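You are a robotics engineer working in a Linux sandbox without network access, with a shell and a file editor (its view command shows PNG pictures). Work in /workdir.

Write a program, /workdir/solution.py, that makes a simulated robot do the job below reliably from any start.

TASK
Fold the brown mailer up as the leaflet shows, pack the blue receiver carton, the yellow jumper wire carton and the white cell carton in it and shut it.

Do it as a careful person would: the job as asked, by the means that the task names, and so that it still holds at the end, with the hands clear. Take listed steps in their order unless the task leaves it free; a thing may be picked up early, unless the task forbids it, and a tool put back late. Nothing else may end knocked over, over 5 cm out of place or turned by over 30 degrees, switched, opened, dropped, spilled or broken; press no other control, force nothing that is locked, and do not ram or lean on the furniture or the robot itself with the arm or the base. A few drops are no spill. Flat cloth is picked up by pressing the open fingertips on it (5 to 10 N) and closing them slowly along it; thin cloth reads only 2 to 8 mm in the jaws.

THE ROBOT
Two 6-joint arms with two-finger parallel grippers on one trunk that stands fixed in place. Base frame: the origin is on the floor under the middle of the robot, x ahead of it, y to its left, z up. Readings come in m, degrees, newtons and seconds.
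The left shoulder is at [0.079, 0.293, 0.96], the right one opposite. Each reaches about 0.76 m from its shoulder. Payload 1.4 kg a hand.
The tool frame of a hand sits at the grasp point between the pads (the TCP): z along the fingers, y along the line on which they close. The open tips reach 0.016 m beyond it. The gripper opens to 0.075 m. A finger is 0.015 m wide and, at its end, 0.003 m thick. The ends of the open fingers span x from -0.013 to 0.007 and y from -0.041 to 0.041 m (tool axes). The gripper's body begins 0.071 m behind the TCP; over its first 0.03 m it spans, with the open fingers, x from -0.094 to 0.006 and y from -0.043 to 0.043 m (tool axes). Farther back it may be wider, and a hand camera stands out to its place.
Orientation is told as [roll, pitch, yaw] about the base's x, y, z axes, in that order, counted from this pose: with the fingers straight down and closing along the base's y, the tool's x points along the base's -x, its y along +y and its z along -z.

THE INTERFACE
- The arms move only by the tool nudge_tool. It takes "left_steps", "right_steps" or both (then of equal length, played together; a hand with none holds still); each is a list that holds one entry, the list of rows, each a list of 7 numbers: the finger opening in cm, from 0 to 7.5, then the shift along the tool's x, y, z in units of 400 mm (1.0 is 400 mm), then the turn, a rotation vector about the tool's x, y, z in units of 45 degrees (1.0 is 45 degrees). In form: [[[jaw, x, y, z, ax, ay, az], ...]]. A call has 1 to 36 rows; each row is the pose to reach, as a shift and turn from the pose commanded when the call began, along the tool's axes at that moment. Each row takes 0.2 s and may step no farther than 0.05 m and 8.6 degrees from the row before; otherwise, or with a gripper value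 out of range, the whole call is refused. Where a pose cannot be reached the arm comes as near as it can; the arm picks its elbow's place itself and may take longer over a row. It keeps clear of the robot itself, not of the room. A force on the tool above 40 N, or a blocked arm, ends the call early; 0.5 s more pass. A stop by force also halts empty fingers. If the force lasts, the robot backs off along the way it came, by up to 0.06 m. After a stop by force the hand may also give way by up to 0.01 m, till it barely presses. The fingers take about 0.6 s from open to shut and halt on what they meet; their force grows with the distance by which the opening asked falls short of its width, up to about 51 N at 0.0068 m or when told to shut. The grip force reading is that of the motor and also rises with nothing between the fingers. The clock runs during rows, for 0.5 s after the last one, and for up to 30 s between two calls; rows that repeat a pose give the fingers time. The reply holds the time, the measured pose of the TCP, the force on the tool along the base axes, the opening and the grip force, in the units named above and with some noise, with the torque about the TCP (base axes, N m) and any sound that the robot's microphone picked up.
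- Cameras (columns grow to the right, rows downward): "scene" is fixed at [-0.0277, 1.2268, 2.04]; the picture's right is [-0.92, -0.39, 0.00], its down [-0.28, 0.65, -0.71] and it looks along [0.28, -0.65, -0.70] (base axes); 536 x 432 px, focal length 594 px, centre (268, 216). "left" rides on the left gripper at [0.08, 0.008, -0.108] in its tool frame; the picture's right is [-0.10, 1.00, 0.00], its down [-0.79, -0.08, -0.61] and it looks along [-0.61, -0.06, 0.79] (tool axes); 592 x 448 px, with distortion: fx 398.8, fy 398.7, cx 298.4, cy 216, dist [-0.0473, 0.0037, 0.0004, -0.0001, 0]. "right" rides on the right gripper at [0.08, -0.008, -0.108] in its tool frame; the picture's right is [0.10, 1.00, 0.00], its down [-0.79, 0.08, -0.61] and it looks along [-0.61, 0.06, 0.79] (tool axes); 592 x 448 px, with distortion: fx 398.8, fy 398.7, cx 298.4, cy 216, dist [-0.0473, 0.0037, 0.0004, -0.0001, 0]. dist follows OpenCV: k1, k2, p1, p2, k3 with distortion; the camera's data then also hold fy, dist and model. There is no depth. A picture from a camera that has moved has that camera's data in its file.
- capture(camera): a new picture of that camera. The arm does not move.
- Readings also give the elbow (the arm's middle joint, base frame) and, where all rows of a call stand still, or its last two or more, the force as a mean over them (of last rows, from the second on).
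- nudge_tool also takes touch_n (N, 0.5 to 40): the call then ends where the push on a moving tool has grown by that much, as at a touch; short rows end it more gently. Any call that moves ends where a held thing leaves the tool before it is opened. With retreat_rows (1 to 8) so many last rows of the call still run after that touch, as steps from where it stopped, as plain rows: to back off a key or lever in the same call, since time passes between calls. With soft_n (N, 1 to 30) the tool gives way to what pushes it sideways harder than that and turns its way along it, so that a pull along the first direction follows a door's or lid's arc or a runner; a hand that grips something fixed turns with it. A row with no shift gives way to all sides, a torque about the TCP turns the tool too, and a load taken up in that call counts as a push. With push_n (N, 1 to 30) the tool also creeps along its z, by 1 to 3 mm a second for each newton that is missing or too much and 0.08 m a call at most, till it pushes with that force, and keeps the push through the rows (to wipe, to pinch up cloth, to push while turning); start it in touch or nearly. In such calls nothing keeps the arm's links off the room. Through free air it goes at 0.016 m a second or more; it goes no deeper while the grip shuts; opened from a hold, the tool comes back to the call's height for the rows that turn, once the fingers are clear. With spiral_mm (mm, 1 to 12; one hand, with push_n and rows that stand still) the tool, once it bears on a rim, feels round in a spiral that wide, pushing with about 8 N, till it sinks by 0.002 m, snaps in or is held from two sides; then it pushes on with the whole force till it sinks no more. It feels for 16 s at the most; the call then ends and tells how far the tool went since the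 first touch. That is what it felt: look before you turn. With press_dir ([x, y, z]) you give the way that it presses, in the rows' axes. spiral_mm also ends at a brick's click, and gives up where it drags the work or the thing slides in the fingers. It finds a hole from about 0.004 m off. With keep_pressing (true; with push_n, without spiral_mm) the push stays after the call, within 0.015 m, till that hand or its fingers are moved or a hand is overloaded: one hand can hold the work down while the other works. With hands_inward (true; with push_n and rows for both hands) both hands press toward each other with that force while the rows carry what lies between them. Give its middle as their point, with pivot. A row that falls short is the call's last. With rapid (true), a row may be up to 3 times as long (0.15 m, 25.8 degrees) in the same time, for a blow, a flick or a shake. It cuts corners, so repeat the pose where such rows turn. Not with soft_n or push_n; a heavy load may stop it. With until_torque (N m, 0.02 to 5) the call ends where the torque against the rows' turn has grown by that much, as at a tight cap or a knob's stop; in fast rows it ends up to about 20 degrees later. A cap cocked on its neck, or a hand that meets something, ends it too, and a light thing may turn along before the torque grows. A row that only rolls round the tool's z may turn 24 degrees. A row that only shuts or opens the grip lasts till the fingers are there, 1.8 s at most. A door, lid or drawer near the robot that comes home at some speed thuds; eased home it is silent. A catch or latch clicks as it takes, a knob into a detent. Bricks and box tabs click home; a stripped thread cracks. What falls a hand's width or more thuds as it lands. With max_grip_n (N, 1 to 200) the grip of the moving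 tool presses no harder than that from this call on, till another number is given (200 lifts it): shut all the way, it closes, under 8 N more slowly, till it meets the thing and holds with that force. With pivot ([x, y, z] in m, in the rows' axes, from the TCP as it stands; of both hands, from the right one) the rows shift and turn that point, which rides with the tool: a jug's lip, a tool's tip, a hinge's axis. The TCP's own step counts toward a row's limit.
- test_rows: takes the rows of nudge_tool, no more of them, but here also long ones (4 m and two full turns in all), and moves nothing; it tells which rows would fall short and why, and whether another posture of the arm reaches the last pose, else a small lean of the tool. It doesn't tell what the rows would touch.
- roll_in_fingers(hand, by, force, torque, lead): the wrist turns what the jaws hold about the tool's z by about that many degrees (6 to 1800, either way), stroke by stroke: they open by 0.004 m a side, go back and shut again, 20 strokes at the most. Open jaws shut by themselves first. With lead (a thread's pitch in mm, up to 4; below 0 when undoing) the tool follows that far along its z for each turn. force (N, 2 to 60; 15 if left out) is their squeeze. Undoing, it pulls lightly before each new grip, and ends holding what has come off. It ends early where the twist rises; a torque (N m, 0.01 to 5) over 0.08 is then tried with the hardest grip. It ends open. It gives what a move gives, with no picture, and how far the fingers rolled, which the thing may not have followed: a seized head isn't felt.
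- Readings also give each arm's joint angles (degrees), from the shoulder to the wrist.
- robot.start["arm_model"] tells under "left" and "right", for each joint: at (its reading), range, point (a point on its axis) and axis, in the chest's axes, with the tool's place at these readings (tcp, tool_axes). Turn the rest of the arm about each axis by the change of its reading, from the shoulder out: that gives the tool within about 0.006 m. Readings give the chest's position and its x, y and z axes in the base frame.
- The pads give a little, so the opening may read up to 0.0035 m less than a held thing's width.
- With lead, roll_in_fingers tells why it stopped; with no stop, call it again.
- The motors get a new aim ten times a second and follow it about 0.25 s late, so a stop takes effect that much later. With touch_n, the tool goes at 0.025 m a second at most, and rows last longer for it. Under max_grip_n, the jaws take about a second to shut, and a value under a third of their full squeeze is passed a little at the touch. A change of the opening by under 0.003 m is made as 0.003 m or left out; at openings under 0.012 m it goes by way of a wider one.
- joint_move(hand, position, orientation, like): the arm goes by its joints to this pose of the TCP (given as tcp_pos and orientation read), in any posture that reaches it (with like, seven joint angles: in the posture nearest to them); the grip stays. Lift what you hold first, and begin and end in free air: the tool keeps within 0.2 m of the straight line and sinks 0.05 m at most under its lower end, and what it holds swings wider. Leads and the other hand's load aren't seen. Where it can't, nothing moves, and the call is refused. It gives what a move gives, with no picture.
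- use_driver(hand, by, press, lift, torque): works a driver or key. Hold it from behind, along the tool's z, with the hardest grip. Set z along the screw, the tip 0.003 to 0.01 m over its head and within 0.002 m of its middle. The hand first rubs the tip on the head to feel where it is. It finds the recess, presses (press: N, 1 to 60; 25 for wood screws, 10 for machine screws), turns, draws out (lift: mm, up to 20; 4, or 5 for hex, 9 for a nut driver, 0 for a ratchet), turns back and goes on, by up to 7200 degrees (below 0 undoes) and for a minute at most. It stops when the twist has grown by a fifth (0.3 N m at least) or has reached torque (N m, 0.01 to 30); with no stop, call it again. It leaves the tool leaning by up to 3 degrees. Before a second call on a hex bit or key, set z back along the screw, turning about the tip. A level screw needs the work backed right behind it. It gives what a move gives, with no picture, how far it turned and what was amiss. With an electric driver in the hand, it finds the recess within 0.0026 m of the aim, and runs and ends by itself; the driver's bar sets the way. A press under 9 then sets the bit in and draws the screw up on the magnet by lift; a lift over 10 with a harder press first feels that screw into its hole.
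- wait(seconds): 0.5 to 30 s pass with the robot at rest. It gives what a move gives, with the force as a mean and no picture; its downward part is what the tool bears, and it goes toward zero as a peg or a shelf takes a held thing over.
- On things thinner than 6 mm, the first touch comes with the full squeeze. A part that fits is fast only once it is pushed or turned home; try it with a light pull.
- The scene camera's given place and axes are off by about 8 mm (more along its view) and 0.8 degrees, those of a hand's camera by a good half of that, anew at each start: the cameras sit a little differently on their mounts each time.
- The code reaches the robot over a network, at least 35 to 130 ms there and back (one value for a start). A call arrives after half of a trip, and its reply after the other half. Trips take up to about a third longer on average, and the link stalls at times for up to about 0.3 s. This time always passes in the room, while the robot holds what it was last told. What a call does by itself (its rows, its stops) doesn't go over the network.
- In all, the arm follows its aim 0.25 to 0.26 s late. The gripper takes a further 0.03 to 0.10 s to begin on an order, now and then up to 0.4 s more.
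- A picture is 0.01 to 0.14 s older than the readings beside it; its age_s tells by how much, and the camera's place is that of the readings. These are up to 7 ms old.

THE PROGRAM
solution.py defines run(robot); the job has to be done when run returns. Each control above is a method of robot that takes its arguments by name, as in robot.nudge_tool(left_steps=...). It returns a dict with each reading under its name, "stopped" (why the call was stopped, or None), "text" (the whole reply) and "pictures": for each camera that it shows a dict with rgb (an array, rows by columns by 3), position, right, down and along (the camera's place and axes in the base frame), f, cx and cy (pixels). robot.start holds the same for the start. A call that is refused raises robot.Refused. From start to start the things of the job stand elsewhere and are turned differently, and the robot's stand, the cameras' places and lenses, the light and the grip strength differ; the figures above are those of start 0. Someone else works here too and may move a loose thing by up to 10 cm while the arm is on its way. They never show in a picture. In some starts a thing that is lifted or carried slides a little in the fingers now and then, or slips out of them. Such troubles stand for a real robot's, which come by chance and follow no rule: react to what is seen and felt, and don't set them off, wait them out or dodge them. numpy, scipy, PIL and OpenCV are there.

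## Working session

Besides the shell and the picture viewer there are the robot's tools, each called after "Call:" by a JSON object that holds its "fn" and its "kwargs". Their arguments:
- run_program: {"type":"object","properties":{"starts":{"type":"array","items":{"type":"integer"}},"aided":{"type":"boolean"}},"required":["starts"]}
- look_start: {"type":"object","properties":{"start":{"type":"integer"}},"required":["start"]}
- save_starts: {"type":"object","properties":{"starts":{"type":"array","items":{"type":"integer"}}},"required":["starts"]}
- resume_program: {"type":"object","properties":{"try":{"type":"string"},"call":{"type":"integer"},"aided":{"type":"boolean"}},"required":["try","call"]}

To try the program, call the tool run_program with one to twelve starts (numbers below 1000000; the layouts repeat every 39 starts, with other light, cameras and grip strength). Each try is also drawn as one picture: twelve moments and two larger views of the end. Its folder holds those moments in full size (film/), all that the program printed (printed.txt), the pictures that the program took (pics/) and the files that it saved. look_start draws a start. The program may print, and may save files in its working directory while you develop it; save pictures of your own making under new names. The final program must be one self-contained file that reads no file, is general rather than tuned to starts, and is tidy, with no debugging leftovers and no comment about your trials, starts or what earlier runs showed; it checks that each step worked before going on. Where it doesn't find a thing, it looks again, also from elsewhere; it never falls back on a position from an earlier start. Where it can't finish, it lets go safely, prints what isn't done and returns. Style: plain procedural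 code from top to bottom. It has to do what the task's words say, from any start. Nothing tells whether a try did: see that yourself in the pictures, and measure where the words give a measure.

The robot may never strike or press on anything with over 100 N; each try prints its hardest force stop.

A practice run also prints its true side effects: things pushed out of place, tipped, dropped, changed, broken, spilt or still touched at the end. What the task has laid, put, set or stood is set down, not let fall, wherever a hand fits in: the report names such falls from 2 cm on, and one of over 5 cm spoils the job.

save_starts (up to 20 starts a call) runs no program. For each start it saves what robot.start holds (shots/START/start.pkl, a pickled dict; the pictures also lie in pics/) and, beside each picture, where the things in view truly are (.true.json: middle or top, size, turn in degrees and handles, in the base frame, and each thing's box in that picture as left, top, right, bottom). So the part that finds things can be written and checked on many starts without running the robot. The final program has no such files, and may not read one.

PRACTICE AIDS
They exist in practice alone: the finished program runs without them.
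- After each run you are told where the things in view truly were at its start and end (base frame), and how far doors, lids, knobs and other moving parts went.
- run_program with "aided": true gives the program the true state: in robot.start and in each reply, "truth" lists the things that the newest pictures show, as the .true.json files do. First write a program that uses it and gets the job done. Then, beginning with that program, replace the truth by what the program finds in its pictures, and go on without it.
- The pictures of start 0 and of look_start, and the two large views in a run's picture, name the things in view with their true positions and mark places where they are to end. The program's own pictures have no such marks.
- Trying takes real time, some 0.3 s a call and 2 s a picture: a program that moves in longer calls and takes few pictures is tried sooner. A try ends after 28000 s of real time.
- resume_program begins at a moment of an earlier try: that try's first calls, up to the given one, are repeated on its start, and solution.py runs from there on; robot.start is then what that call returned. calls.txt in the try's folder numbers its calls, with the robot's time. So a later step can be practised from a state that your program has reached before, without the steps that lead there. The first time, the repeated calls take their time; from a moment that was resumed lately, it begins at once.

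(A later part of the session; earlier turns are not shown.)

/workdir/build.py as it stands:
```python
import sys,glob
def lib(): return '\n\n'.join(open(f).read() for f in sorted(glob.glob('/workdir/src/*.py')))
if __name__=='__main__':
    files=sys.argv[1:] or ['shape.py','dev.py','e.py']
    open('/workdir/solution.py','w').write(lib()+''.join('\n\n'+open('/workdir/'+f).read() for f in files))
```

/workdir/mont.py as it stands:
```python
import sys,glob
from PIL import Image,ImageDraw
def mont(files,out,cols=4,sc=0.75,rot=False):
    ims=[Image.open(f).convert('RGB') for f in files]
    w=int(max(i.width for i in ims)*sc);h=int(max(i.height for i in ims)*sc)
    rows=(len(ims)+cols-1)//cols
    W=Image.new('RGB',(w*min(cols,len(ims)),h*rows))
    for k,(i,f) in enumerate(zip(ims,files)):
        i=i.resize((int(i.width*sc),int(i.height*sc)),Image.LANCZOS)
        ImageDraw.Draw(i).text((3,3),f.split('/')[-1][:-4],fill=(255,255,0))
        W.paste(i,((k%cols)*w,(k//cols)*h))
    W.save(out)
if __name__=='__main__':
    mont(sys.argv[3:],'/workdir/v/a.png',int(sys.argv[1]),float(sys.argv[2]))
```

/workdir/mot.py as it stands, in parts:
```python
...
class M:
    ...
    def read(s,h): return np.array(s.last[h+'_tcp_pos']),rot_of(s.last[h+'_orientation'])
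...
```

View /workdir/runs/129_start410/film.png

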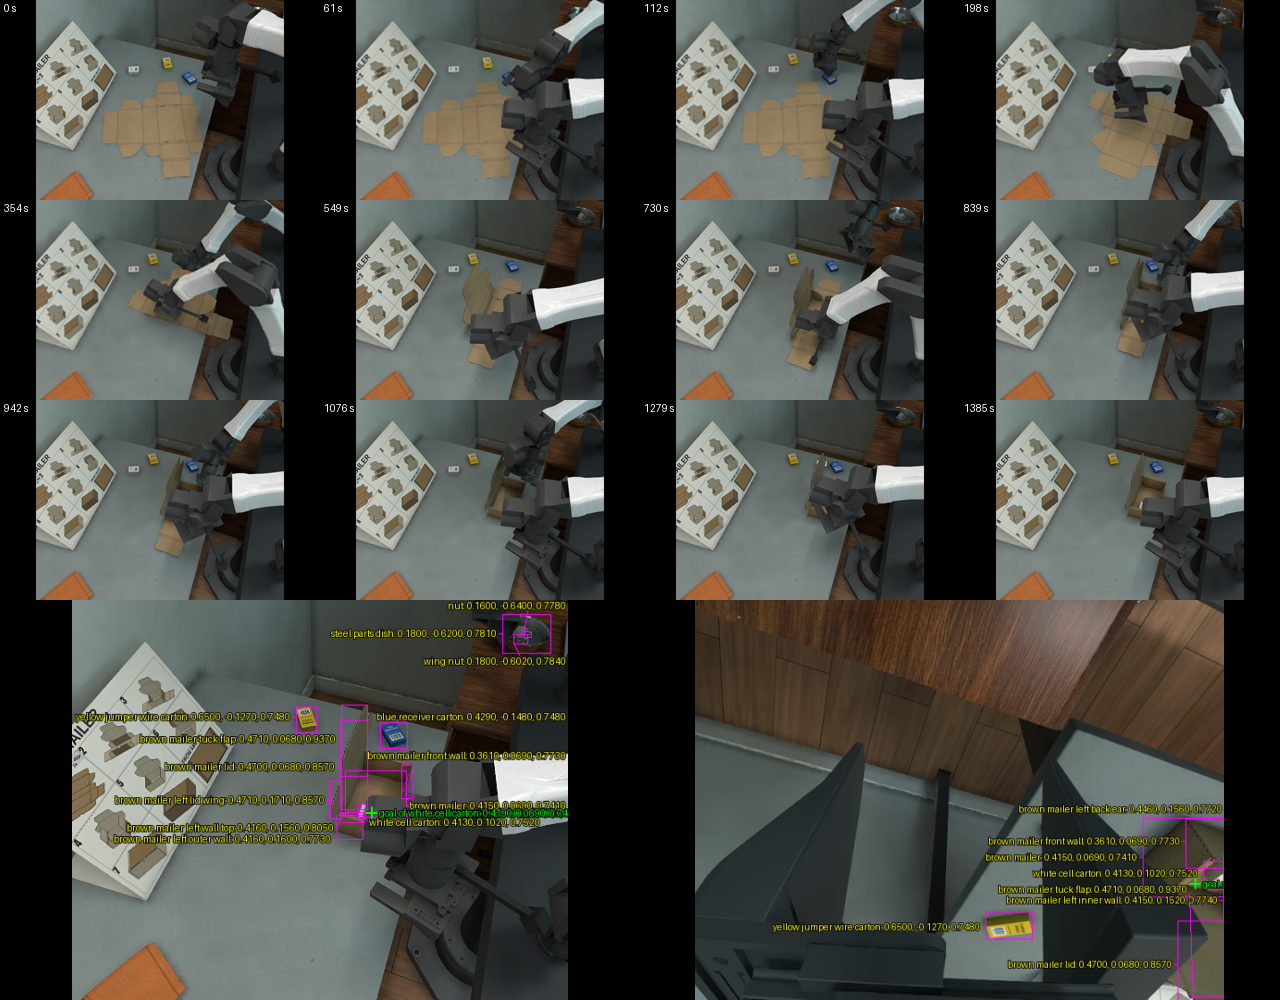

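View /workdir/runs/129_start404/film.png

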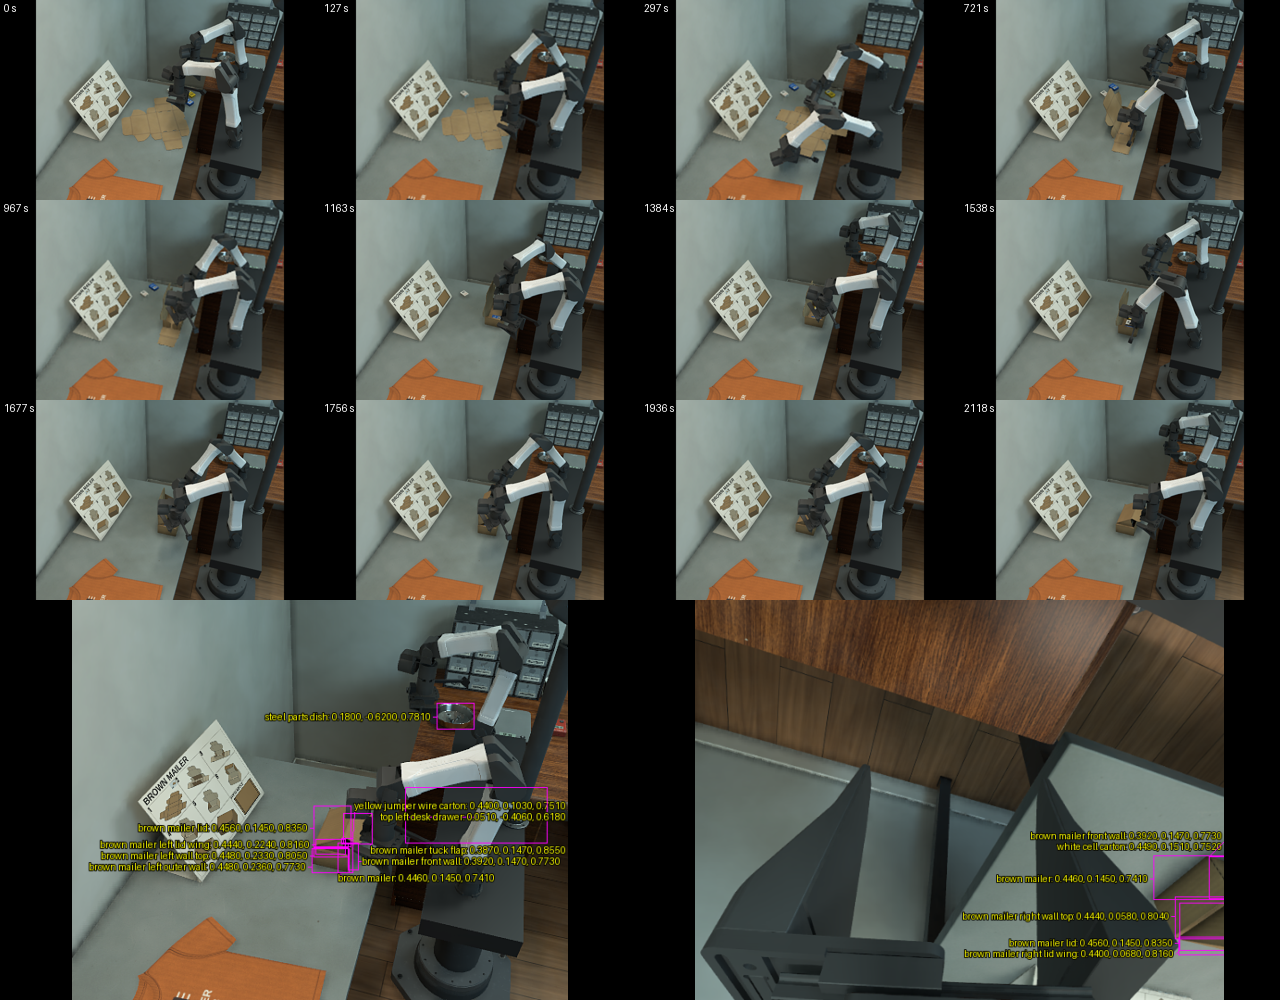

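```bash
cd /workdir && python3 mont.py 3 0.72 runs/129_start404/pics/{771_right,786_right,795_left,827_left,834_left,868_left,875_left,949_left,950_scene}.png; python3 - <<'EOF'
import os
for r in ('129_start404',):
    L=[l.split() for l in open(f'runs/{r}/calls.txt')]
    caps=[l for l in L if l[3]=='capture']
    pics=sorted(f for f in os.listdir(f'runs/{r}/pics') if f.endswith('png') and not f.startswith('000'))
    print([(c[0],p[:-4]) for c,p in zip(caps,pics) if 690<int(p[:3])<880 and 'scene' not in p])
    print('; '.join(' '.join([l[0],l[1],l[3][:1]]) for l in L[745:790]))
EOF
```

```text
[('651', '695_right'), ('675', '719_right'), ('681', '725_left'), ('689', '733_left'), ('713', '757_left'), ('719', '763_left'), ('727', '771_right'), ('742', '786_right'), ('751', '795_left'), ('783', '827_left'), ('790', '834_left'), ('824', '868_left'), ('831', '875_left')]
746 1749.1 n; 747 1750.3 n; 748 1751.6 n; 749 1752.8 n; 750 1755.5 n; 751 1755.7 c; 752 1755.8 c; 753 1760.5 n; 754 1762.0 n; 755 1763.2 n; 756 1764.5 n; 757 1765.7 n; 758 1767.0 n; 759 1768.2 n; 760 1769.5 n; 761 1770.8 n; 762 1772.0 n; 763 1773.1 n; 764 1774.6 n; 765 1775.7 n; 766 1776.7 n; 767 1777.8 n; 768 1778.8 n; 769 1780.1 n; 770 1781.3 n; 771 1782.6 n; 772 1783.8 n; 773 1785.1 n; 774 1786.2 n; 775 1788.3 n; 776 1819.0 w; 777 1821.5 n; 778 1822.6 n; 779 1826.5 n; 780 1828.8 n; 781 1829.8 n; 782 1832.8 n; 783 1832.9 c; 784 1833.1 c; 785 1839.1 n; 786 1840.3 n; 787 1841.6 n; 788 1842.8 n; 789 1845.5 n; 790 1845.6 c
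```

View /workdir/v/a.png

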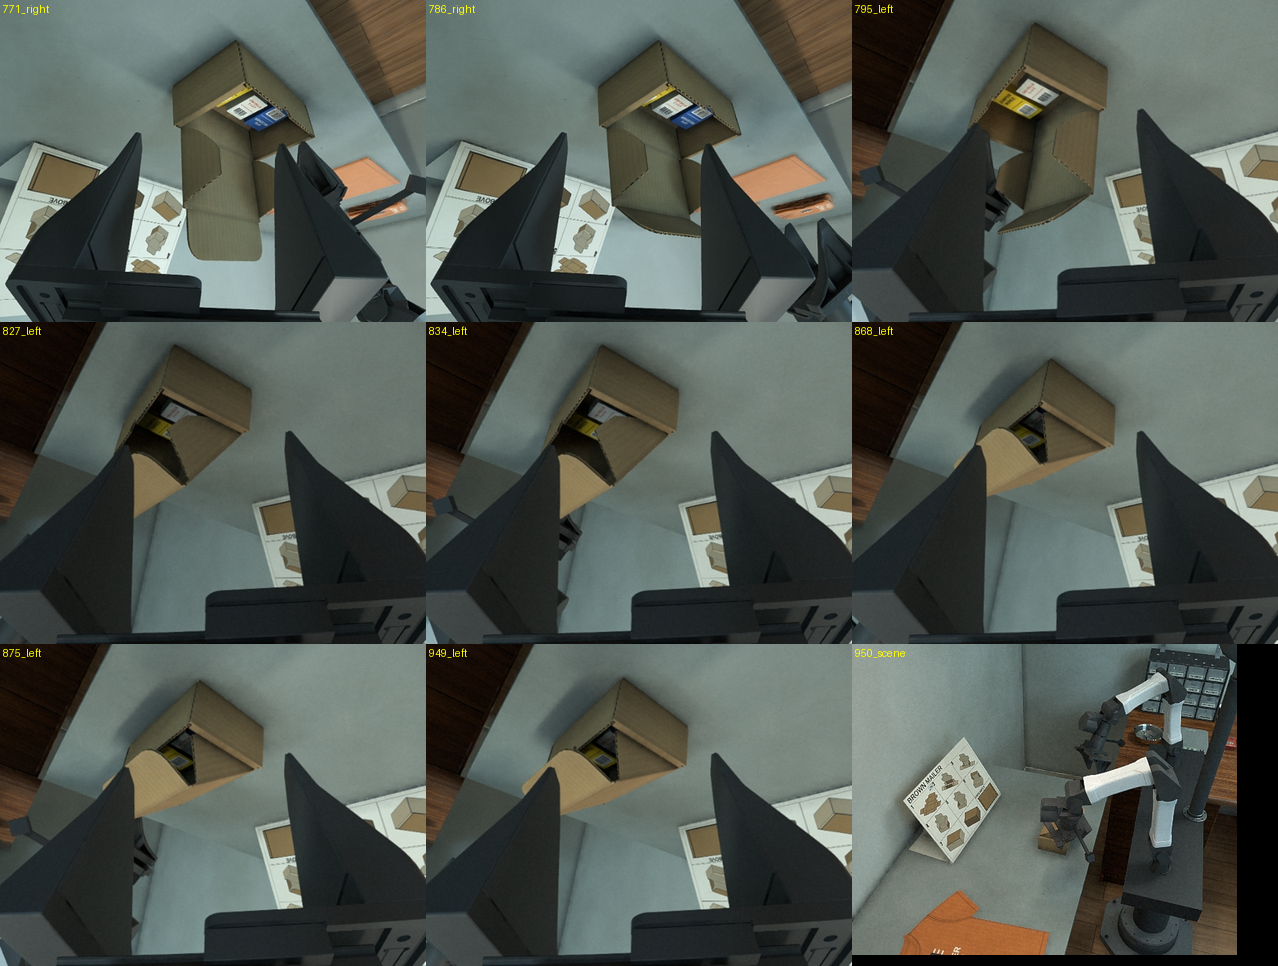

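```bash
cd /workdir && grep -n "^ *\(log\|mark\|fine\|checkpoint\|trace\|cartons\|found_box\)(" src/*.py | cut -c1-150; cat sm.sh; echo 'def run(robot): stages(robot)' > e.py && python3 build.py
```

```text
src/a_core.py:241:        log("REFUSED joint move", hand)
src/a_core.py:376:        log("ASTRAY", hand, np.degrees(read_joints(hand) + arm["offset"] - arm["q"]).round(1))
src/b_wtrack.py:180:    log("  fit", round(quality, 2))
src/b_xcarton.py:60:    log("  carton", name, round(score, 2))
src/c_calib.py:70:    log("calibrated", len(views), np.sqrt(np.mean(fit.fun ** 2)), np.abs(fit.fun).max(), fit.x[-3:])
src/c_calib.py:75:        log(hand, np.degrees(part[:6]), np.degrees(part[6:9]), part[9:] * 1000)
src/c_calib.py:83:    found_box()
src/c_calib.py:100:        log("search", score)
src/d_fold.py:66:    log("TIGHT way", hand, len(ways), round(max(way[0] for way in ways), 3)) if max(way[0] for way in ways) < 0.012 else 0
src/d_fold.py:126:            log("HINDERED", step.__name__, sys.exc_info()[1])
src/d_fold.py:132:        log("AGAIN", step.__name__)
src/d_fold.py:185:            trace(hand, force, lag)
src/d_fold.py:236:    log("stroke", spots)
src/d_fold.py:284:            log("HINDERED place", sys.exc_info()[1])
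src/d_fold.py:307:    mark("raised", hand)
src/d_fold.py:312:    mark("over", hand)
src/d_fold.py:338:    mark("tipped", "left")
src/d_fold.py:344:    mark("over", hand)
src/e_sides.py:39:    mark("flap", hand)
src/e_sides.py:80:    mark("upright", hand)
src/e_sides.py:121:    mark("under", hand)
src/e_sides.py:166:    mark("r75", hand)
src/e_sides.py:171:    mark("r155", hand)
src/e_sides.py:175:    fine("j13")
src/e_sides.py:181:    fine("pinched")
src/e_sides.py:187:    checkpoint("astride" + SIGN[hand])
src/e_sides.py:192:        fine("hard")
src/e_sides.py:195:        fine("palm")
src/e_sides.py:197:        fine("eased")
src/e_sides.py:200:            fine("home")
src/e_sides.py:292:    checkpoint("ears" + sign)
src/e_sides.py:296:    checkpoint("lifted" + sign)
src/f_pack.py:100:    log("touch", round(rise * 1000, 1))
src/f_pack.py:122:    log("drag", name, path[0][:3, 3], path[-1][:3, 3])
src/f_pack.py:252:    log("picked", name, world["reply"]["right_grip_width"])
src/f_pack.py:290:    mark("down", "right", ("right",))
src/f_pack.py:325:    log("plan", drags)
src/f_pack.py:361:    cartons()
src/f_pack.py:385:        log("back", name, world["reply"]["right_grip_width"])
src/f_pack.py:412:            log("HINDERED pack", sys.exc_info()[1])
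src/g_lid.py:51:    log("tuck pinched", world["reply"][hand + "_grip_width"])
src/g_lid.py:54:    mark("tuck", hand)
src/g_lid.py:121:        mark("l%d" % part[-1][0], hand)
src/g_lid.py:140:    mark("pressed", hand)
src/h_main.py:32:    checkpoint("back")
src/h_main.py:41:    checkpoint("wings")
src/h_main.py:81:        log("INSIST")
#!/bin/bash
for r in runs/$1_*; do echo "== $r"; grep -E 'HINDERED|AGAIN|ASTRAY|REFUSED|Unfinished|Error|fail|NOT FOUND|TIGHT|^ +!|look l +lid|\?\? arms' $r/log.txt | grep -vE 'held thing left|click' | cut -c1-${W:-150} | head -${N:-14}; grep -E '^    (blue|yellow|white)' $r/log.txt | tail -3 | cut -d' ' -f5-12 | cut -c1-28 | tr '\n' '|'; grep -E '^CK' $r/log.txt | tail -1; done
```

Call:
{"fn": "run_program", "kwargs": {"starts": [404,406,410], "aided": true}}

```text
start 404: the program ran to its end; ended at 2193 s after 988 calls; force stops 0; side effects: none; picture: runs/130_start404/film.png
truly, at the start (base frame, m): brown mailer middle [0.461, 0.131, 0.741], turned -64.0 degrees; blue receiver carton middle [0.37, -0.072, 0.748], turned -121.0 degrees; brown mailer inside top [0.465, 0.133, 0.743], turned -64.0 degrees; yellow jumper wire carton middle [0.376, -0.158, 0.748], turned 55.0 degrees; white cell carton middle [0.508, -0.149, 0.749], turned 51.0 degrees; brown mailer left front ear middle [0.337, 0.194, 0.741], turned to -0.0 degrees (shut 90.0, open 0.0); brown mailer left outer wall middle [0.407, 0.241, 0.741], turned to -0.0 degrees (shut 90.0, open 0.0); brown mailer front wall middle [0.385, 0.094, 0.741], turned to 0.0 degrees (shut 90.0, open 0.0); brown mailer left wall top middle [0.392, 0.272, 0.741], turned to 0.0 degrees (shut 90.0, open 0.0); brown mailer left inner wall middle [0.376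, 0.303, 0.741], turned to 0.0 degrees (shut 90.0, open 0.0); brown mailer left back ear middle [0.487, 0.268, 0.741], turned to 0.0 degrees (shut 90.0, open 0.0); brown mailer right front ear middle [0.435, -0.006, 0.741], turned to -0.0 degrees (shut 90.0, open 0.0); brown mailer back wall middle [0.538, 0.169, 0.741], turned to -0.0 degrees (shut 90.0, open 0.0); brown mailer right outer wall middle [0.515, 0.021, 0.741], turned to -0.0 degrees (shut 90.0, open 0.0); brown mailer right wall top middle [0.531, -0.01, 0.741], turned to 0.0 degrees (shut 90.0, open 0.0); brown mailer right inner wall middle [0.546, -0.041, 0.741], turned to 0.0 degrees (shut 90.0, open 0.0)
truly, at the end (base frame, m): brown mailer middle [0.432, 0.143, 0.741], turned -88.0 degrees; brown mailer left wall top middle [0.429, 0.231, 0.805], turned to 89.1 degrees (shut 90.0, open 0.0); brown mailer left outer wall middle [0.429, 0.234, 0.773], turned to 89.6 degrees (shut 90.0, open 0.0); brown mailer left lid wing middle [0.431, 0.223, 0.779], turned to 89.0 degrees (shut 90.0, open 0.0); brown mailer front wall middle [0.378, 0.142, 0.773], turned to 89.4 degrees (shut 90.0, open 0.0); brown mailer tuck flap middle [0.381, 0.142, 0.772], turned to 88.2 degrees (shut 90.0, open 0.0); brown mailer lid middle [0.432, 0.143, 0.802], turned to 91.4 degrees (shut 90.0, open 0.0); steel parts dish middle [0.18, -0.62, 0.781], turned 180.0 degrees; brown mailer back wall middle [0.485, 0.145, 0.773], turned to 91.0 degrees (shut 90.0, open 0.0); brown mailer right wall top middle [0.434, 0.056, 0.804], turned to 93.5 degrees (shut 90.0, open 0.0); brown mailer right lid wing middle [0.435, 0.066, 0.779], turned to 95.1 degrees (shut 90.0, open 0.0); top left desk drawer middle [0.051, -0.406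, 0.618], slid to 0.0 (shut 0.0, open 0.33); brown mailer right inner wall middle [0.434, 0.059, 0.773], turned to 85.8 degrees (shut 90.0, open 0.0); brown mailer right outer wall middle [0.435, 0.052, 0.773], turned to 89.6 degrees (shut 90.0, open 0.0); parts scale middle [-0.03, -0.65, 0.769], turned 180.0 degrees
truly, parts that move: brown mailer left front ear turns from 90 (shut) to 0 (open) degrees: -0 at the start, -12.4 to 151.2 on the way, 89.5 at the end; brown mailer left outer wall turns from 90 (shut) to 0 (open) degrees: -0 at the start, -0 to 90.4 on the way, 89.6 at the end; brown mailer front wall turns from 90 (shut) to 0 (open) degrees: 0 at the start, 0 to 140.9 on the way, 89.4 at the end; brown mailer left wall top turns from 90 (shut) to 0 (open) degrees: 0 at the start, -0.1 to 99.2 on the way, 89.1 at the end; brown mailer left inner wall turns from 90 (shut) to 0 (open) degrees: 0 at the start, -0.1 to 105.3 on the way, 90.2 at the end; brown mailer left back ear turns from 90 (shut) to 0 (open) degrees: 0 at the start, -27.9 to 148.1 on the way, 89.5 at the end; brown mailer right front ear turns from 90 (shut) to 0 (open) degrees: -0 at the start, -12.4 to 150.9 on the way, 89.5 at the end; brown mailer back wall turns from 90 (shut) to 0 (open) degrees: -0 at the start, -0.1 to 146.8 on the way, 91 at the end

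start 406: the program ran to its end; ended at 1706 s after 774 calls; force stops 0; side effects: none; picture: runs/130_start406/film.png
truly, at the start (base frame, m): brown mailer middle [0.453, 0.102, 0.741], turned -12.0 degrees; blue receiver carton middle [0.434, -0.113, 0.748], turned 30.0 degrees; brown mailer inside top [0.454, 0.106, 0.743], turned -12.0 degrees; yellow jumper wire carton middle [0.551, -0.148, 0.748], turned 18.0 degrees; white cell carton middle [0.302, -0.062, 0.749], turned 143.0 degrees; brown mailer left wall top middle [0.3, 0.135, 0.741], turned to -0.0 degrees (shut 90.0, open 0.0); brown mailer left outer wall middle [0.334, 0.128, 0.741], turned to -0.0 degrees (shut 90.0, open 0.0); brown mailer left inner wall middle [0.266, 0.142, 0.741], turned to -0.0 degrees (shut 90.0, open 0.0); brown mailer left front ear middle [0.327, 0.043, 0.741], turned to -0.0 degrees (shut 90.0, open 0.0); brown mailer left back ear middle [0.362, 0.207, 0.741], turned to 0.0 degrees (shut 90.0, open 0.0); brown mailer front wall middle [0.435, 0.018, 0.741], turned to 0.0 degrees (shut 90.0, open 0.0); brown mailer back wall middle [0.472, 0.185, 0.741], turned to -0.0 degrees (shut 90.0, open 0.0); brown mailer left lid wing middle [0.389, 0.289, 0.741], turned to 0.0 degrees (shut 90.0, open 0.0); brown mailer lid middle [0.489, 0.267, 0.741], turned to -0.0 degrees (shut 90.0, open 0.0); brown mailer right front ear middle [0.544, -0.004, 0.741], turned to -0.0 degrees (shut 90.0, open 0.0); brown mailer right outer wall middle [0.573, 0.076, 0.741], turned to -0.0 degrees (shut 90.0, open 0.0)
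truly, at the end (base frame, m): brown mailer middle [0.44, 0.148, 0.741], turned -89.0 degrees; brown mailer left wall top middle [0.438, 0.236, 0.804], turned to 91.8 degrees (shut 90.0, open 0.0); brown mailer left outer wall middle [0.438, 0.239, 0.773], turned to 89.6 degrees (shut 90.0, open 0.0); brown mailer left lid wing middle [0.439, 0.228, 0.779], turned to 90.6 degrees (shut 90.0, open 0.0); brown mailer front wall middle [0.385, 0.147, 0.773], turned to 89.4 degrees (shut 90.0, open 0.0); brown mailer tuck flap middle [0.388, 0.148, 0.772], turned to 88.1 degrees (shut 90.0, open 0.0); brown mailer lid middle [0.44, 0.148, 0.802], turned to 91.5 degrees (shut 90.0, open 0.0); steel parts dish middle [0.13, -0.62, 0.781], turned 180.0 degrees; brown mailer back wall middle [0.493, 0.149, 0.773], turned to 91.0 degrees (shut 90.0, open 0.0); brown mailer right wall top middle [0.441, 0.061, 0.805], turned to 84.4 degrees (shut 90.0, open 0.0); brown mailer right inner wall middle [0.441, 0.064, 0.774], turned to 95.7 degrees (shut 90.0, open 0.0); brown mailer right outer wall middle [0.441, 0.057, 0.773], turned to 89.6 degrees (shut 90.0, open 0.0); top left desk drawer middle [0.001, -0.406, 0.618], slid to 0.0 (shut 0.0, open 0.33)
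truly, parts that move: brown mailer left wall top turns from 90 (shut) to 0 (open) degrees: -0 at the start, -0.1 to 98.9 on the way, 91.8 at the end; brown mailer left outer wall turns from 90 (shut) to 0 (open) degrees: -0 at the start, -0 to 90.4 on the way, 89.6 at the end; brown mailer left inner wall turns from 90 (shut) to 0 (open) degrees: -0 at the start, -0.1 to 105.3 on the way, 87.6 at the end; brown mailer left front ear turns from 90 (shut) to 0 (open) degrees: -0 at the start, -7.2 to 146.7 on the way, 89.5 at the end; brown mailer left back ear turns from 90 (shut) to 0 (open) degrees: 0 at the start, -28.1 to 153.2 on the way, 89.5 at the end; brown mailer front wall turns from 90 (shut) to 0 (open) degrees: 0 at the start, 0 to 138.4 on the way, 89.4 at the end; brown mailer back wall turns from 90 (shut) to 0 (open) degrees: -0 at the start, -0 to 147.1 on the way, 91 at the end; brown mailer left lid wing turns from 90 (shut) to 0 (open) degrees: 0 at the start, -1.1 to 152 on the way, 90.6 at the end

start 410: the program ran to its end; ended at 1592 s after 723 calls; force stops 0; side effects: none; picture: runs/130_start410/film.png
truly, at the start (base frame, m): brown mailer middle [0.449, 0.19, 0.741], turned -66.0 degrees; blue receiver carton middle [0.443, -0.068, 0.748], turned -128.0 degrees; brown mailer inside top [0.453, 0.192, 0.743], turned -66.0 degrees; yellow jumper wire carton middle [0.573, -0.125, 0.748], turned 29.0 degrees; white cell carton middle [0.711, -0.025, 0.749], turned -67.0 degrees; steel parts dish middle [0.18, -0.62, 0.781], turned 180.0 degrees; brown mailer left front ear middle [0.327, 0.258, 0.741], turned to -0.0 degrees (shut 90.0, open 0.0); brown mailer front wall middle [0.371, 0.156, 0.741],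 turned to 0.0 degrees (shut 90.0, open 0.0); brown mailer left outer wall middle [0.399, 0.302, 0.741], turned to -0.0 degrees (shut 90.0, open 0.0); brown mailer left wall top middle [0.385, 0.334, 0.741], turned to 0.0 degrees (shut 90.0, open 0.0); brown mailer right front ear middle [0.418, 0.055, 0.741], turned to -0.0 degrees (shut 90.0, open 0.0); brown mailer left inner wall middle [0.371, 0.365, 0.741], turned to 0.0 degrees (shut 90.0, open 0.0); brown mailer left back ear middle [0.48, 0.326, 0.741], turned to 0.0 degrees (shut 90.0, open 0.0); brown mailer right outer wall middle [0.499, 0.079, 0.741], turned to -0.0 degrees (shut 90.0, open 0.0); brown mailer back wall middle [0.527, 0.225, 0.741], turned to -0.0 degrees (shut 90.0, open 0.0); brown mailer right wall top middle [0.513, 0.047, 0.741], turned to 0.0 degrees (shut 90.0, open 0.0)
truly, at the end (base frame, m): brown mailer middle [0.414, 0.068, 0.741], turned -91.0 degrees; blue receiver carton middle [0.433, -0.128, 0.748], turned -140.0 degrees; brown mailer inside top [0.418, 0.068, 0.743], turned -91.0 degrees; yellow jumper wire carton middle [0.414, 0.119, 0.751], turned -87.0 degrees; white cell carton middle [0.416, 0.026, 0.752], turned -92.0 degrees; brown mailer right wall top middle [0.413, -0.02, 0.805], turned to 86.8 degrees (shut 90.0, open 0.0); brown mailer lid middle [0.469, 0.068, 0.857], turned to -0.4 degrees (shut 90.0, open 0.0); brown mailer tuck flap middle [0.47, 0.068, 0.937], turned to 0.5 degrees (shut 90.0, open 0.0); brown mailer right lid wing middle [0.468, -0.035, 0.857], turned to -1.0 degrees (shut 90.0, open 0.0); brown mailer right front ear middle [0.383, -0.019, 0.772], turned to 89.5 degrees (shut 90.0, open 0.0); brown mailer right inner wall middle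 [0.413, -0.016, 0.774], turned to 92.5 degrees (shut 90.0, open 0.0); brown mailer front wall middle [0.36, 0.069, 0.773], turned to 89.5 degrees (shut 90.0, open 0.0); brown mailer right outer wall middle [0.413, -0.023, 0.773], turned to 89.6 degrees (shut 90.0, open 0.0); brown mailer back wall middle [0.468, 0.068, 0.773], turned to 89.7 degrees (shut 90.0, open 0.0); brown mailer left wall top middle [0.415, 0.156, 0.805], turned to 88.3 degrees (shut 90.0, open 0.0); brown mailer left lid wing middle [0.47, 0.17, 0.857], turned to 0.0 degrees (shut 90.0, open 0.0)
truly, parts that move: brown mailer left front ear turns from 90 (shut) to 0 (open) degrees: -0 at the start, -7.8 to 148.7 on the way, 89.5 at the end; brown mailer front wall turns from 90 (shut) to 0 (open) degrees: 0 at the start, 0 to 138.7 on the way, 89.5 at the end; brown mailer left outer wall turns from 90 (shut) to 0 (open) degrees: -0 at the start, -0 to 90.4 on the way, 89.6 at the end; brown mailer left wall top turns from 90 (shut) to 0 (open) degrees: 0 at the start, -0.1 to 98.6 on the way, 88.3 at the end; brown mailer right front ear turns from 90 (shut) to 0 (open) degrees: -0 at the start, -7.8 to 154.2 on the way, 89.5 at the end; brown mailer left inner wall turns from 90 (shut) to 0 (open) degrees: 0 at the start, -0.1 to 109.7 on the way, 91.1 at the end; brown mailer left back ear turns from 90 (shut) to 0 (open) degrees: 0 at the start, -27.9 to 150.2 on the way, 89.5 at the end; brown mailer right outer wall turns from 90 (shut) to 0 (open) degrees: -0 at the start, -0 to 90.5 on the way, 89.6 at the end
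```

```bash
cd /workdir; N=30 ./sm.sh 130; echo; awk '/CK packed/{f=1} f' runs/130_start404/log.txt | cut -c1-190 | grep -v "  fit"
```

```text
== runs/130_start404
look l  lid=78/76 tuck=116/101 err [ 1.9 -2.9] 0.1 moved [-10.  -6.]
AGAIN shut_lid
look l  lid=96/91 tuck=82/88 err [ 1.9 -3.5] -0.3 moved [-0. -0.]
blue [-6. 56.] 9 0.751 0 est|yellow [  6. -38.] -178 0.75|white [4. 7.] -179 0.752 0 e|CK parked 988
== runs/130_start406
look l  lid=96/92 tuck=87/88 err [ 1.1 -1.7] -0.5 moved [-0. -0.]
blue [ 2. 49.] 4 0.751 0 est|yellow [  2. -45.] 1 0.751 0|white [ 1. -1.] -178 0.752 0|CK parked 774
== runs/130_start410
    raise Unfinished(f"there is no place at which the {names[0]} carton can be picked up")
<run_path>.Unfinished: there is no place at which the blue carton can be picked up
fail bw=90 fw=90 lwt=88 rbe=90 rfe=90 riw=92 rlwg=-1 row=90 rwt=87 | [0.414, 0.068, 0.741] -91.0 t0
white [  2. -29.] 1 0.752 0|yellow [-1. 51.] 4 0.751 0 e|white [  2. -42.] -1 0.752 0|CK left 446

CK packed 799
look l   err [ 2.4 -2.9] -0.2 moved [ 3. -2.]
look r   err [0.3 1.4] 0.1 moved [-5.  2.]
    r at [ 33.1 -42.1 121.5] goal [ 33.  -42.1 120. ] dq [ 0.2  1.4 -1.5 -2.4  1.7  0.6] F [-5.6, -5.6, 3.2]
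flap fw=90 lbe=90 liw=90 low=90 lwt=89 ld=-3 rbe=90 riw=98 rlwg=157 row=90 rwt=81 | [0.432, 0.147, 0.741] -90.0 t0
look r  wing+=95/95 lid=-1/-2 err [1.2 2.3] 0.1 moved [2. 1.]
look l   err [ 2.7 -0.8] 0.2 moved [ 1. -3.]
look l   err [ 2.  -1.6] -0.4 moved [ 4. -2.]
    l at [ 32.3  41.5 119.2] goal [ 33.   42.1 120. ] dq [ 0.4  1.3  0.7 -2.9  1.3  1.1] F [-1.3, 2.4, 4.7]
flap fw=88 lbe=90 liw=90 llwg=152 low=90 lwt=89 ld=-4 rbe=90 riw=98 row=90 rwt=81 | [0.44, 0.146, 0.741] -90.0 t0
look l  wing-=91/91 lid=0/-1 err [ 1.1 -2.1] -0.4 moved [-0.  1.]
CK wings 885
look l   err [ 1.6 -2.7] -0.4 moved [ 0. -0.]
look r   err [ 1.8 -0.7] -0.7 moved [0. 2.]
tuck pinched 0.0021
    r at [ 25.7 -46.7 171.3] goal [ 28.9 -48.  167. ] dq [ 0.   1.6 -1.7 -1.6  1.  -1.9] F [-7.1, -5.3, 3.8]
tuck bw=90 fw=89 liw=90 llwg=91 low=90 lwt=89 ld=3 rbe=90 riw=98 rlwg=95 rwt=81 tf=93 | [0.442, 0.147, 0.742] -89.0 t0
look r  tuck=49/48 lid=2/2 err [0.7 0.9] -0.0 moved [1. 2.]
CK tuck 916
look l   err [ 1.4 -1.1] 0.0 moved [ 1. -2.]
    l at [ -4.6  -5.1 128.3] goal [-12.   -4.5 121.9] dq [ 0.2 -0.3  1.5 -1.3  1.6  0.6] F [4.8, -1.1, 4.0]
l38 bw=91 fw=90 llwg=91 lwt=89 ld=28 rbe=90 riw=90 rlwg=95 row=90 rwt=90 tf=116 | [0.442, 0.147, 0.741] -89.0 t0
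    l at [-19.6  -5.1 102.2] goal [-22.2  -4.5  98. ] dq [ 0.  -0.3  1.4 -0.4  1.4  0.7] F [3.9, -0.8, 3.3]
l55 bw=91 fw=90 llwg=91 lwt=89 ld=49 rbe=90 riw=90 rlwg=95 row=90 rwt=90 tf=119 | [0.442, 0.147, 0.741] -89.0 t0
    l at [-21.5  -4.8  97.1] goal [-24.2  -4.5  92.4] dq [ 0.2 -0.2  1.5 -0.5  1.9 -0.1] F [2.5, -1.4, 2.9]
l59 bw=91 fw=90 llwg=91 lwt=89 ld=53 rbe=90 riw=90 rlwg=95 row=90 rwt=90 tf=120 | [0.442, 0.146, 0.741] -89.0 t0
    l at [-18.5  -3.9  88.4] goal [-25.1  -4.5  86.4] dq [0.2 1.7 1.4 1.  1.2 0.1] F [-0.7, 0.6, 4.9]
l63 bw=91 fw=90 llwg=91 lwt=89 ld=56 rbe=90 riw=89 rlwg=96 row=90 rwt=91 tf=124 | [0.442, 0.146, 0.741] -89.0 t0
    l at [-38.8  -3.2  72.6] goal [-45.   -4.5  68.3] dq [-0.1  5.1  3.5  0.8  0.8 -0.2] F [-1.7, 0.5, 21.9]
pressed bw=91 fw=90 liw=90 llwg=89 lwt=89 ld=82 rbe=90 riw=85 rlwg=110 row=90 rwt=95 tf=97 | [0.438, 0.148, 0.741] -86.0 t0
look l  lid=78/76 tuck=116/101 err [ 1.9 -2.9] 0.1 moved [-10.  -6.]
AGAIN shut_lid
look l   err [ 2.9 -2.7] 0.0 moved [ 1. -0.]
    l at [-50.7  -2.9  62.5] goal [-45.   -4.5  68.3] dq [-0.   5.8  3.7  1.8  4.4  0.2] F [-0.9, 0.1, 22.6]
pressed bw=91 fw=89 liw=90 llwg=89 lwt=89 ld=92 riw=86 rlwg=95 row=90 rwt=94 tf=88 | [0.431, 0.143, 0.741] -88.0 t0
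look l  lid=96/91 tuck=82/88 err [ 1.9 -3.5] -0.3 moved [-0. -0.]
CK shut 986
CK parked 988
```

```bash
cd /workdir && awk '/CK left/{f=1} f' runs/130_start410/log.txt | cut -c1-200 | grep -v "  fit\|  carton\|^look" | tail -42; echo; awk '/CK left/{f=1} /CK packed/{f=0} f' runs/130_start406/log.txt | cut -c1-200 | grep -v "  fit\|^look" | tail -24
```

```text
plan [('blue', array([ 0.4242, -0.13  ])), ('white', array([ 0.5042, -0.15  ]))]
drag blue [ 0.5215 -0.1275  0.7589] [ 0.4359 -0.1286  0.7581]
carton blue [ 0.517 -0.127  0.734] err [-0.6 -4. ] -0.5
touch -3.3
carton blue [ 0.433 -0.131  0.74 ] err [-6.7 -5. ] 0.5
drag white [ 0.7111 -0.0309  0.758 ] [ 0.5094 -0.147   0.758 ]
carton white [ 0.718 -0.024  0.738] err [ 2.  -3.9] 0.5
touch -0.4
carton white [ 0.515 -0.146  0.74 ] err [-6.6 -8.3] -0.5
carton yellow [0.417 0.099 0.743] err [-1.1 -3.3] 1.5
    yellow [-0. 33.] -1 0.751 0 est [ 1. 30.] 0 age 0
plan []
carton white [ 0.521 -0.14   0.734] err [-0.3 -2. ] 0.5
  ?? right stop 0 is -3 mm under the table
touch -2.9
picked white 0.0355
touch 2.1
    r at [  5.7 -31.4  12.1] goal [  8. -30.  10.] dq [-0.4  2.5  1.7 -1.6 -1.3 -0.8] F [-1.6, 0.7, 7.1]
down bw=90 fw=89 liw=91 low=90 lwt=88 rbe=90 rfe=90 riw=92 rlwg=-1 row=90 rwt=87 | [0.414, 0.067, 0.741] -91.0 t0
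carton yellow [0.417 0.099 0.743] err [-1.2 -3.2] 0.5
carton white [0.419 0.037 0.743] err [-1.7 -3.2] 0.5
    yellow [-0. 33.] -1 0.751 0 est [ 1. 30.] -1 age 0
    white [  2. -29.] 1 0.752 0 est [  2. -31.] 1 age 0
carton yellow [0.417 0.12  0.743] err [-1.2 -1.7] -0.5
carton white [0.42  0.025 0.743] err [-1.2 -3.1] 0.5
    yellow [-1. 51.] 4 0.751 0 est [ 0. 50.] 3 age 0
    white [  2. -42.] -1 0.752 0 est [  3. -45.] -1 age 0
plan []
Traceback (most recent call last):
  File "solution.py", line 2506, in stages
    insist(globals()["stage_"+s]); checkpoint(s)
    ~~~~~~^^^^^^^^^^^^^^^^^^^^^^^
  File "solution.py", line 2297, in insist
    return stage()
  File "solution.py", line 2057, in pack
    fetch(left)
    ~~~~~^^^^^^
  File "solution.py", line 1995, in fetch
    raise Unfinished(f"there is no place at which the {names[0]} carton can be picked up")
<run_path>.Unfinished: there is no place at which the blue carton can be picked up

fail bw=90 fw=90 lwt=88 rbe=90 rfe=90 riw=92 rlwg=-1 row=90 rwt=87 | [0.414, 0.068, 0.741] -91.0 t0

touch -1.3
  carton white 0.92
carton white [ 0.338 -0.145  0.74 ] err [-7.8 -2.8] -0.2
  carton yellow 0.76
carton yellow [0.419 0.028 0.743] err [-2.2 -0.3] -0.2
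  carton blue 0.86
carton blue [0.418 0.119 0.743] err [-1.8  0.4] 0.8
    blue [ 2. 48.] 4 0.751 0 est [ 0. 47.] 5 age 0
    yellow [  3. -42.] -1 0.751 0 est [  1. -43.] -1 age 0
  carton white 0.9
carton white [ 0.344 -0.142  0.736] err [-1.8  0. ] -0.2
touch -0.7
picked white 0.0355
    r at [ 3.7 -1.8 11.1] goal [ 5.  -1.   7.1] dq [-0.4  2.1  0.4 -1.5 -0.8 -0.6] F [-1.1, -0.3, 4.4]
down bw=89 fw=89 liw=87 llwg=-1 low=90 lwt=92 rbe=90 riw=98 row=90 rwt=82 | [0.414, 0.068, 0.741] -90.0 t0
  carton white 0.96
carton white [0.419 0.068 0.743] err [-0.  -1.5] -0.2
  carton yellow 0.77
carton yellow [0.42  0.024 0.743] err [-0.6 -0.6] -0.2
  carton blue 0.86
carton blue [0.42  0.119 0.743] err [-0.3 -0.2] -0.2
    blue [ 2. 49.] 4 0.751 0 est [ 1. 48.] 4 age 0
    yellow [  2. -45.] 1 0.751 0 est [  1. -46.] 1 age 0
    white [ 1. -1.] -178 0.752 0 est [ 0. -3.] 2 age 0
```

```bash
cd /workdir && python3 - <<'EOF'
import glob,re,os
for f in sorted(glob.glob('runs/1[0-3]*/log.txt')+glob.glob('runs/09*/log.txt')):
    L=open(f).read().split('\n')
    for i,l in enumerate(L):
        if l.startswith('l63'):
            g=lambda s,k:(re.findall(r'\b'+k+r'=(-?\d+)',s) or ['?'])[0]
            p=[x for x in L[i:i+6] if x.startswith('pressed')]
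            lk=[x for x in L[:i] if x.startswith('look l')]
            at=re.findall(r'\[([^\]]*)\]',L[i-1])
            a,b=[[float(v) for v in s.split()] for s in at[:2]]
            res=[x for x in L[i:] if x.startswith('look l  lid')]
            print(f[5:-8],'lid',g(l,'ld'),'tuck',g(l,'tf'),'lag',[round(x-y,1) for x,y in zip(a,b)],'| pressed',p and (g(p[0],'ld'),g(p[0],'tf'),g(p[0],'rlwg'),g(p[0],'llwg')),(re.findall(r'err \[[^\]]*\]',lk[-1]) or [''])[0] if lk else '',res[0][8:28] if res else '')
EOF
grep -n "l63\|l59" -r runs/*/log.txt | wc -l
```

```text
090_start11 lid 63 tuck 114 lag [1.3, 0.8, 0.2] | pressed ('91', '88', '96', '89')  
090_start25 lid 63 tuck 115 lag [1.7, 1.1, 0.6] | pressed ('91', '88', '94', '94')  
090_start37 lid 61 tuck 116 lag [3.2, 2.4, -0.3] | pressed ('91', '88', '95', '90')  
090_start5 lid 61 tuck 115 lag [1.8, 2.4, 0.1] | pressed ('80', '98', '94', '89')  
090_start5 lid 84 tuck 95 lag [8.8, -1.3, 5.1] | pressed ('92', '88', '93', '89')  
091_start6 lid 60 tuck 121 lag [4.8, 1.4, 1.5] | pressed ('91', '88', '95', '89')  
092_start29 lid 66 tuck 110 lag [-0.7, 1.8, -1.5] | pressed ('91', '88', '94', '90')  
093_start12 lid 67 tuck 115 lag [-0.5, 0.6, -3.6] | pressed ('91', '88', '98', '92') err [ 1.5 -0.6] lid=96/92 tuck=83/88
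093_start37 lid 60 tuck 123 lag [3.0, 2.6, 0.0] | pressed ('91', '88', '94', '91') err [ 2.8 -0.9] lid=97/91 tuck=82/88
099_start3 lid 61 tuck 120 lag [2.5, 2.7, -0.5] | pressed ('80', '98', '96', '92') err [ 1.1 -0.3] lid=88/87 tuck=101/9
099_start5 lid 57 tuck 124 lag [5.1, 0.9, 1.8] | pressed ('91', '88', '94', '90') err [ 1.9 -1. ] lid=95/91 tuck=83/88
099_start7 lid 60 tuck 123 lag [3.1, 1.5, 1.0] | pressed ('91', '88', '95', '92') err [ 1.4 -1.1] lid=96/91 tuck=83/88
099_start9 lid 63 tuck 116 lag [0.3, 1.2, -1.4] | pressed ('91', '88', '99', '93') err [ 3.2 -0.6] lid=95/92 tuck=83/88
102_start0 lid 56 tuck 127 lag [4.1, 2.1, 3.7] | pressed ('79', '99', '92', '91') err [ 4.4 -1.7] lid=81/80 tuck=119/9
102_start0 lid 80 tuck 98 lag [15.0, -2.0, 12.4] | pressed ('80', '99', '92', '92') err [ 3.  -2.4] lid=85/82 tuck=90/97
102_start0 lid 82 tuck 97 lag [10.3, -1.0, 10.1] | pressed ('91', '88', '92', '132') err [ 2.4 -3. ] lid=91/89 tuck=90/91
102_start0 lid 88 tuck 91 lag [4.4, 3.2, 0.5] | pressed ('92', '88', '92', '132') err [ 0.4 -0.9] lid=91/89 tuck=94/91
102_start14 lid 60 tuck 122 lag [2.6, -0.1, 0.5] | pressed ('80', '98', '92', '91') err [ 2.3 -1.6] lid=83/82 tuck=129/9
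102_start14 lid 81 tuck 97 lag [13.3, -1.2, 10.4] | pressed ('85', '95', '92', '116') err [ 2.8 -3.6] lid=92/88 tuck=80/91
102_start9 lid 58 tuck 123 lag [3.4, 0.4, 1.1] | pressed ('80', '99', '94', '92') err [ 3.2 -1.2] lid=82/81 tuck=120/9
102_start9 lid 80 tuck 98 lag [12.9, -0.9, 11.9] | pressed ('80', '98', '94', '103') err [ 4.5 -2.5] lid=94/89 tuck=83/91
109_start0 lid 55 tuck 125 lag [4.1, 1.2, 3.0] | pressed ('80', '98', '92', '94') err [ 4.1 -1.5] lid=83/81 tuck=92/97
109_start10 lid 61 tuck 123 lag [2.3, 1.3, -0.3] | pressed ('91', '88', '92', '93') err [ 1.2 -2. ] lid=95/91 tuck=94/88
109_start12 lid 60 tuck 123 lag [3.5, 1.3, -1.0] | pressed ('91', '88', '93', '89') err [ 0.9 -1.3] lid=96/91 tuck=83/88
109_start13 lid 61 tuck 122 lag [2.1, 3.2, -1.5] | pressed ('91', '88', '93', '90') err [ 1.7 -1.4] lid=95/91 tuck=83/88
109_start20 lid 65 tuck 120 lag [2.0, 2.1, -3.2] | pressed ('91', '88', '90', '92') err [ 1.1 -0.8] lid=95/91 tuck=108/8
109_start31 lid 59 tuck 125 lag [4.6, 1.3, -0.3] | pressed ('91', '88', '90', '90') err [ 4.2 -1.2] lid=95/91 tuck=83/88
110_start0 lid 55 tuck 128 lag [5.7, -0.5, 1.7] | pressed ('91', '88', '91', '95') err [ 4.1 -1.5] lid=96/91 tuck=82/88
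113_start210 lid 58 tuck 124 lag [3.6, 1.7, 2.0] | pressed ('91', '88', '92', '92') err [ 1.6 -1.3] lid=96/91 tuck=83/88
113_start211 lid 68 tuck 114 lag [-2.3, 2.4, -4.7] | pressed ('92', '88', '91', '91') err [ 0.2 -0.4] lid=96/91 tuck=83/88
113_start212 lid 60 tuck 125 lag [4.2, 2.1, -0.5] | pressed ('91', '88', '93', '92') err [ 3.3 -0.2] lid=95/91 tuck=87/88
113_start219 lid 58 tuck 125 lag [4.8, 1.6, 0.7] | pressed ('91', '88', '91', '89') err [ 0.7 -0.6] lid=95/91 tuck=83/88
113_start221 lid 63 tuck 119 lag [1.3, -1.2, -1.2] | pressed ('92', '88', '93', '92') err [1.9 0.6] lid=96/91 tuck=83/88
117_start216 lid 65 tuck 116 lag [-0.4, 2.8, -3.1] | pressed ('92', '88', '94', '92') err [ 0.9 -0.9] lid=95/91 tuck=98/88
117_start217 lid 62 tuck 121 lag [3.0, 0.2, -0.3] | pressed ('92', '88', '91', '91') err [ 1.8 -0.8] lid=95/91 tuck=99/88
117_start218 lid 56 tuck 127 lag [4.9, 2.7, 2.2] | pressed ('91', '88', '91', '93') err [ 4.  -2.7] lid=95/91 tuck=98/88
117_start222 lid 58 tuck 123 lag [5.3, 2.0, 1.8] | pressed ('91', '88', '92', '90') err [ 1.4 -0.7] lid=96/91 tuck=82/88
117_start223 lid 59 tuck 124 lag [3.9, 1.0, 1.0] | pressed ('92', '88', '92', '94') err [ 0.7 -1.5] lid=96/91 tuck=82/88
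117_start225 lid 65 tuck 119 lag [0.3, 2.3, -2.7] | pressed ('91', '88', '90', '91') err [ 2.  -1.5] lid=95/91 tuck=83/88
117_start228 lid 66 tuck 119 lag [0.1, 2.3, -3.9] | pressed ('91', '88', '94', '92') err [ 2.1 -0.5] lid=96/91 tuck=83/88
117_start231 lid 66 tuck 114 lag [-0.7, 3.5, -3.4] | pressed ('91', '88', '90', '92') err [ 2.3 -1.2] lid=95/92 tuck=83/88
117_start233 lid 60 tuck 120 lag [3.6, 1.5, 0.6] | pressed ('91', '88', '91', '89') err [ 1.8 -0.9] lid=96/91 tuck=83/88
118_start227 lid 70 tuck 104 lag [-2.6, 2.0, -5.6] | pressed ('92', '88', '93', '90') err [-0.5 -0.5] lid=96/92 tuck=83/88
118_start229 lid 65 tuck 118 lag [0.2, 2.8, -3.8] | pressed ('91', '88', '90', '93') err [ 1.1 -1.8] lid=95/91 tuck=96/88
118_start230 lid 53 tuck 129 lag [9.2, 3.2, 2.6] | pressed ('91', '88', '95', '92') err [ 3.6 -3.2] lid=96/91 tuck=98/88
120_start391 lid ? tuck ? lag [0.1, 2.2, -0.6] | pressed ('?', '?', '?', '?')  lid=95/nan tuck=94/n
120_start392 lid ? tuck ? lag [0.1, 3.2, -1.6] | pressed ('?', '?', '?', '?')  lid=95/nan tuck=83/n
120_start393 lid ? tuck ? lag [7.9, 1.4, 1.7] | pressed ('?', '?', '?', '?')  lid=96/nan tuck=107/
120_start394 lid ? tuck ? lag [0.8, 1.5, -1.6] | pressed ('?', '?', '?', '?')  lid=96/nan tuck=82/n
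120_start395 lid ? tuck ? lag [4.7, 1.7, 2.6] | pressed ('?', '?', '?', '?')  lid=96/nan tuck=83/n
120_start397 lid ? tuck ? lag [5.9, 0.3, 2.2] | pressed ('?', '?', '?', '?')  lid=95/nan tuck=110/
120_start398 lid ? tuck ? lag [1.5, 2.5, -1.1] | pressed ('?', '?', '?', '?')  lid=95/nan tuck=93/n
120_start399 lid ? tuck ? lag [4.0, 2.1, 1.8] | pressed ('?', '?', '?', '?')  lid=95/nan tuck=83/n
120_start400 lid ? tuck ? lag [3.8, 1.7, 0.6] | pressed ('?', '?', '?', '?')  lid=95/nan tuck=97/n
120_start401 lid ? tuck ? lag [2.8, 2.3, 0.0] | pressed ('?', '?', '?', '?')  lid=95/nan tuck=83/n
120_start402 lid ? tuck ? lag [2.5, 1.5, 1.2] | pressed ('?', '?', '?', '?')  lid=95/nan tuck=83/n
126_start230 lid 54 tuck 126 lag [6.6, 3.1, 5.5] | pressed ('54', '126', '96', '93') err [ 2.8 -2.7] lid=35/30 tuck=67/76
126_start230 lid 53 tuck 129 lag [11.1, 4.5, 6.2] | pressed ('83', '96', '94', '93') err [ 2.9 -1.3] lid=85/83 tuck=100/9
128_start230 lid 58 tuck 124 lag [3.4, 3.6, 1.1] | pressed ('91', '88', '94', '93') err [ 3.3 -2.5] lid=95/91 tuck=97/88
130_start404 lid 56 tuck 124 lag [6.6, 0.6, 2.0] | pressed ('82', '97', '110', '89') err [ 1.4 -1.1] lid=78/76 tuck=116/1
130_start406 lid 66 tuck 117 lag [-1.5, 2.2, -3.0] | pressed ('91', '88', '92', '91') err [ 2.  -0.2] lid=96/92 tuck=87/88
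131
```

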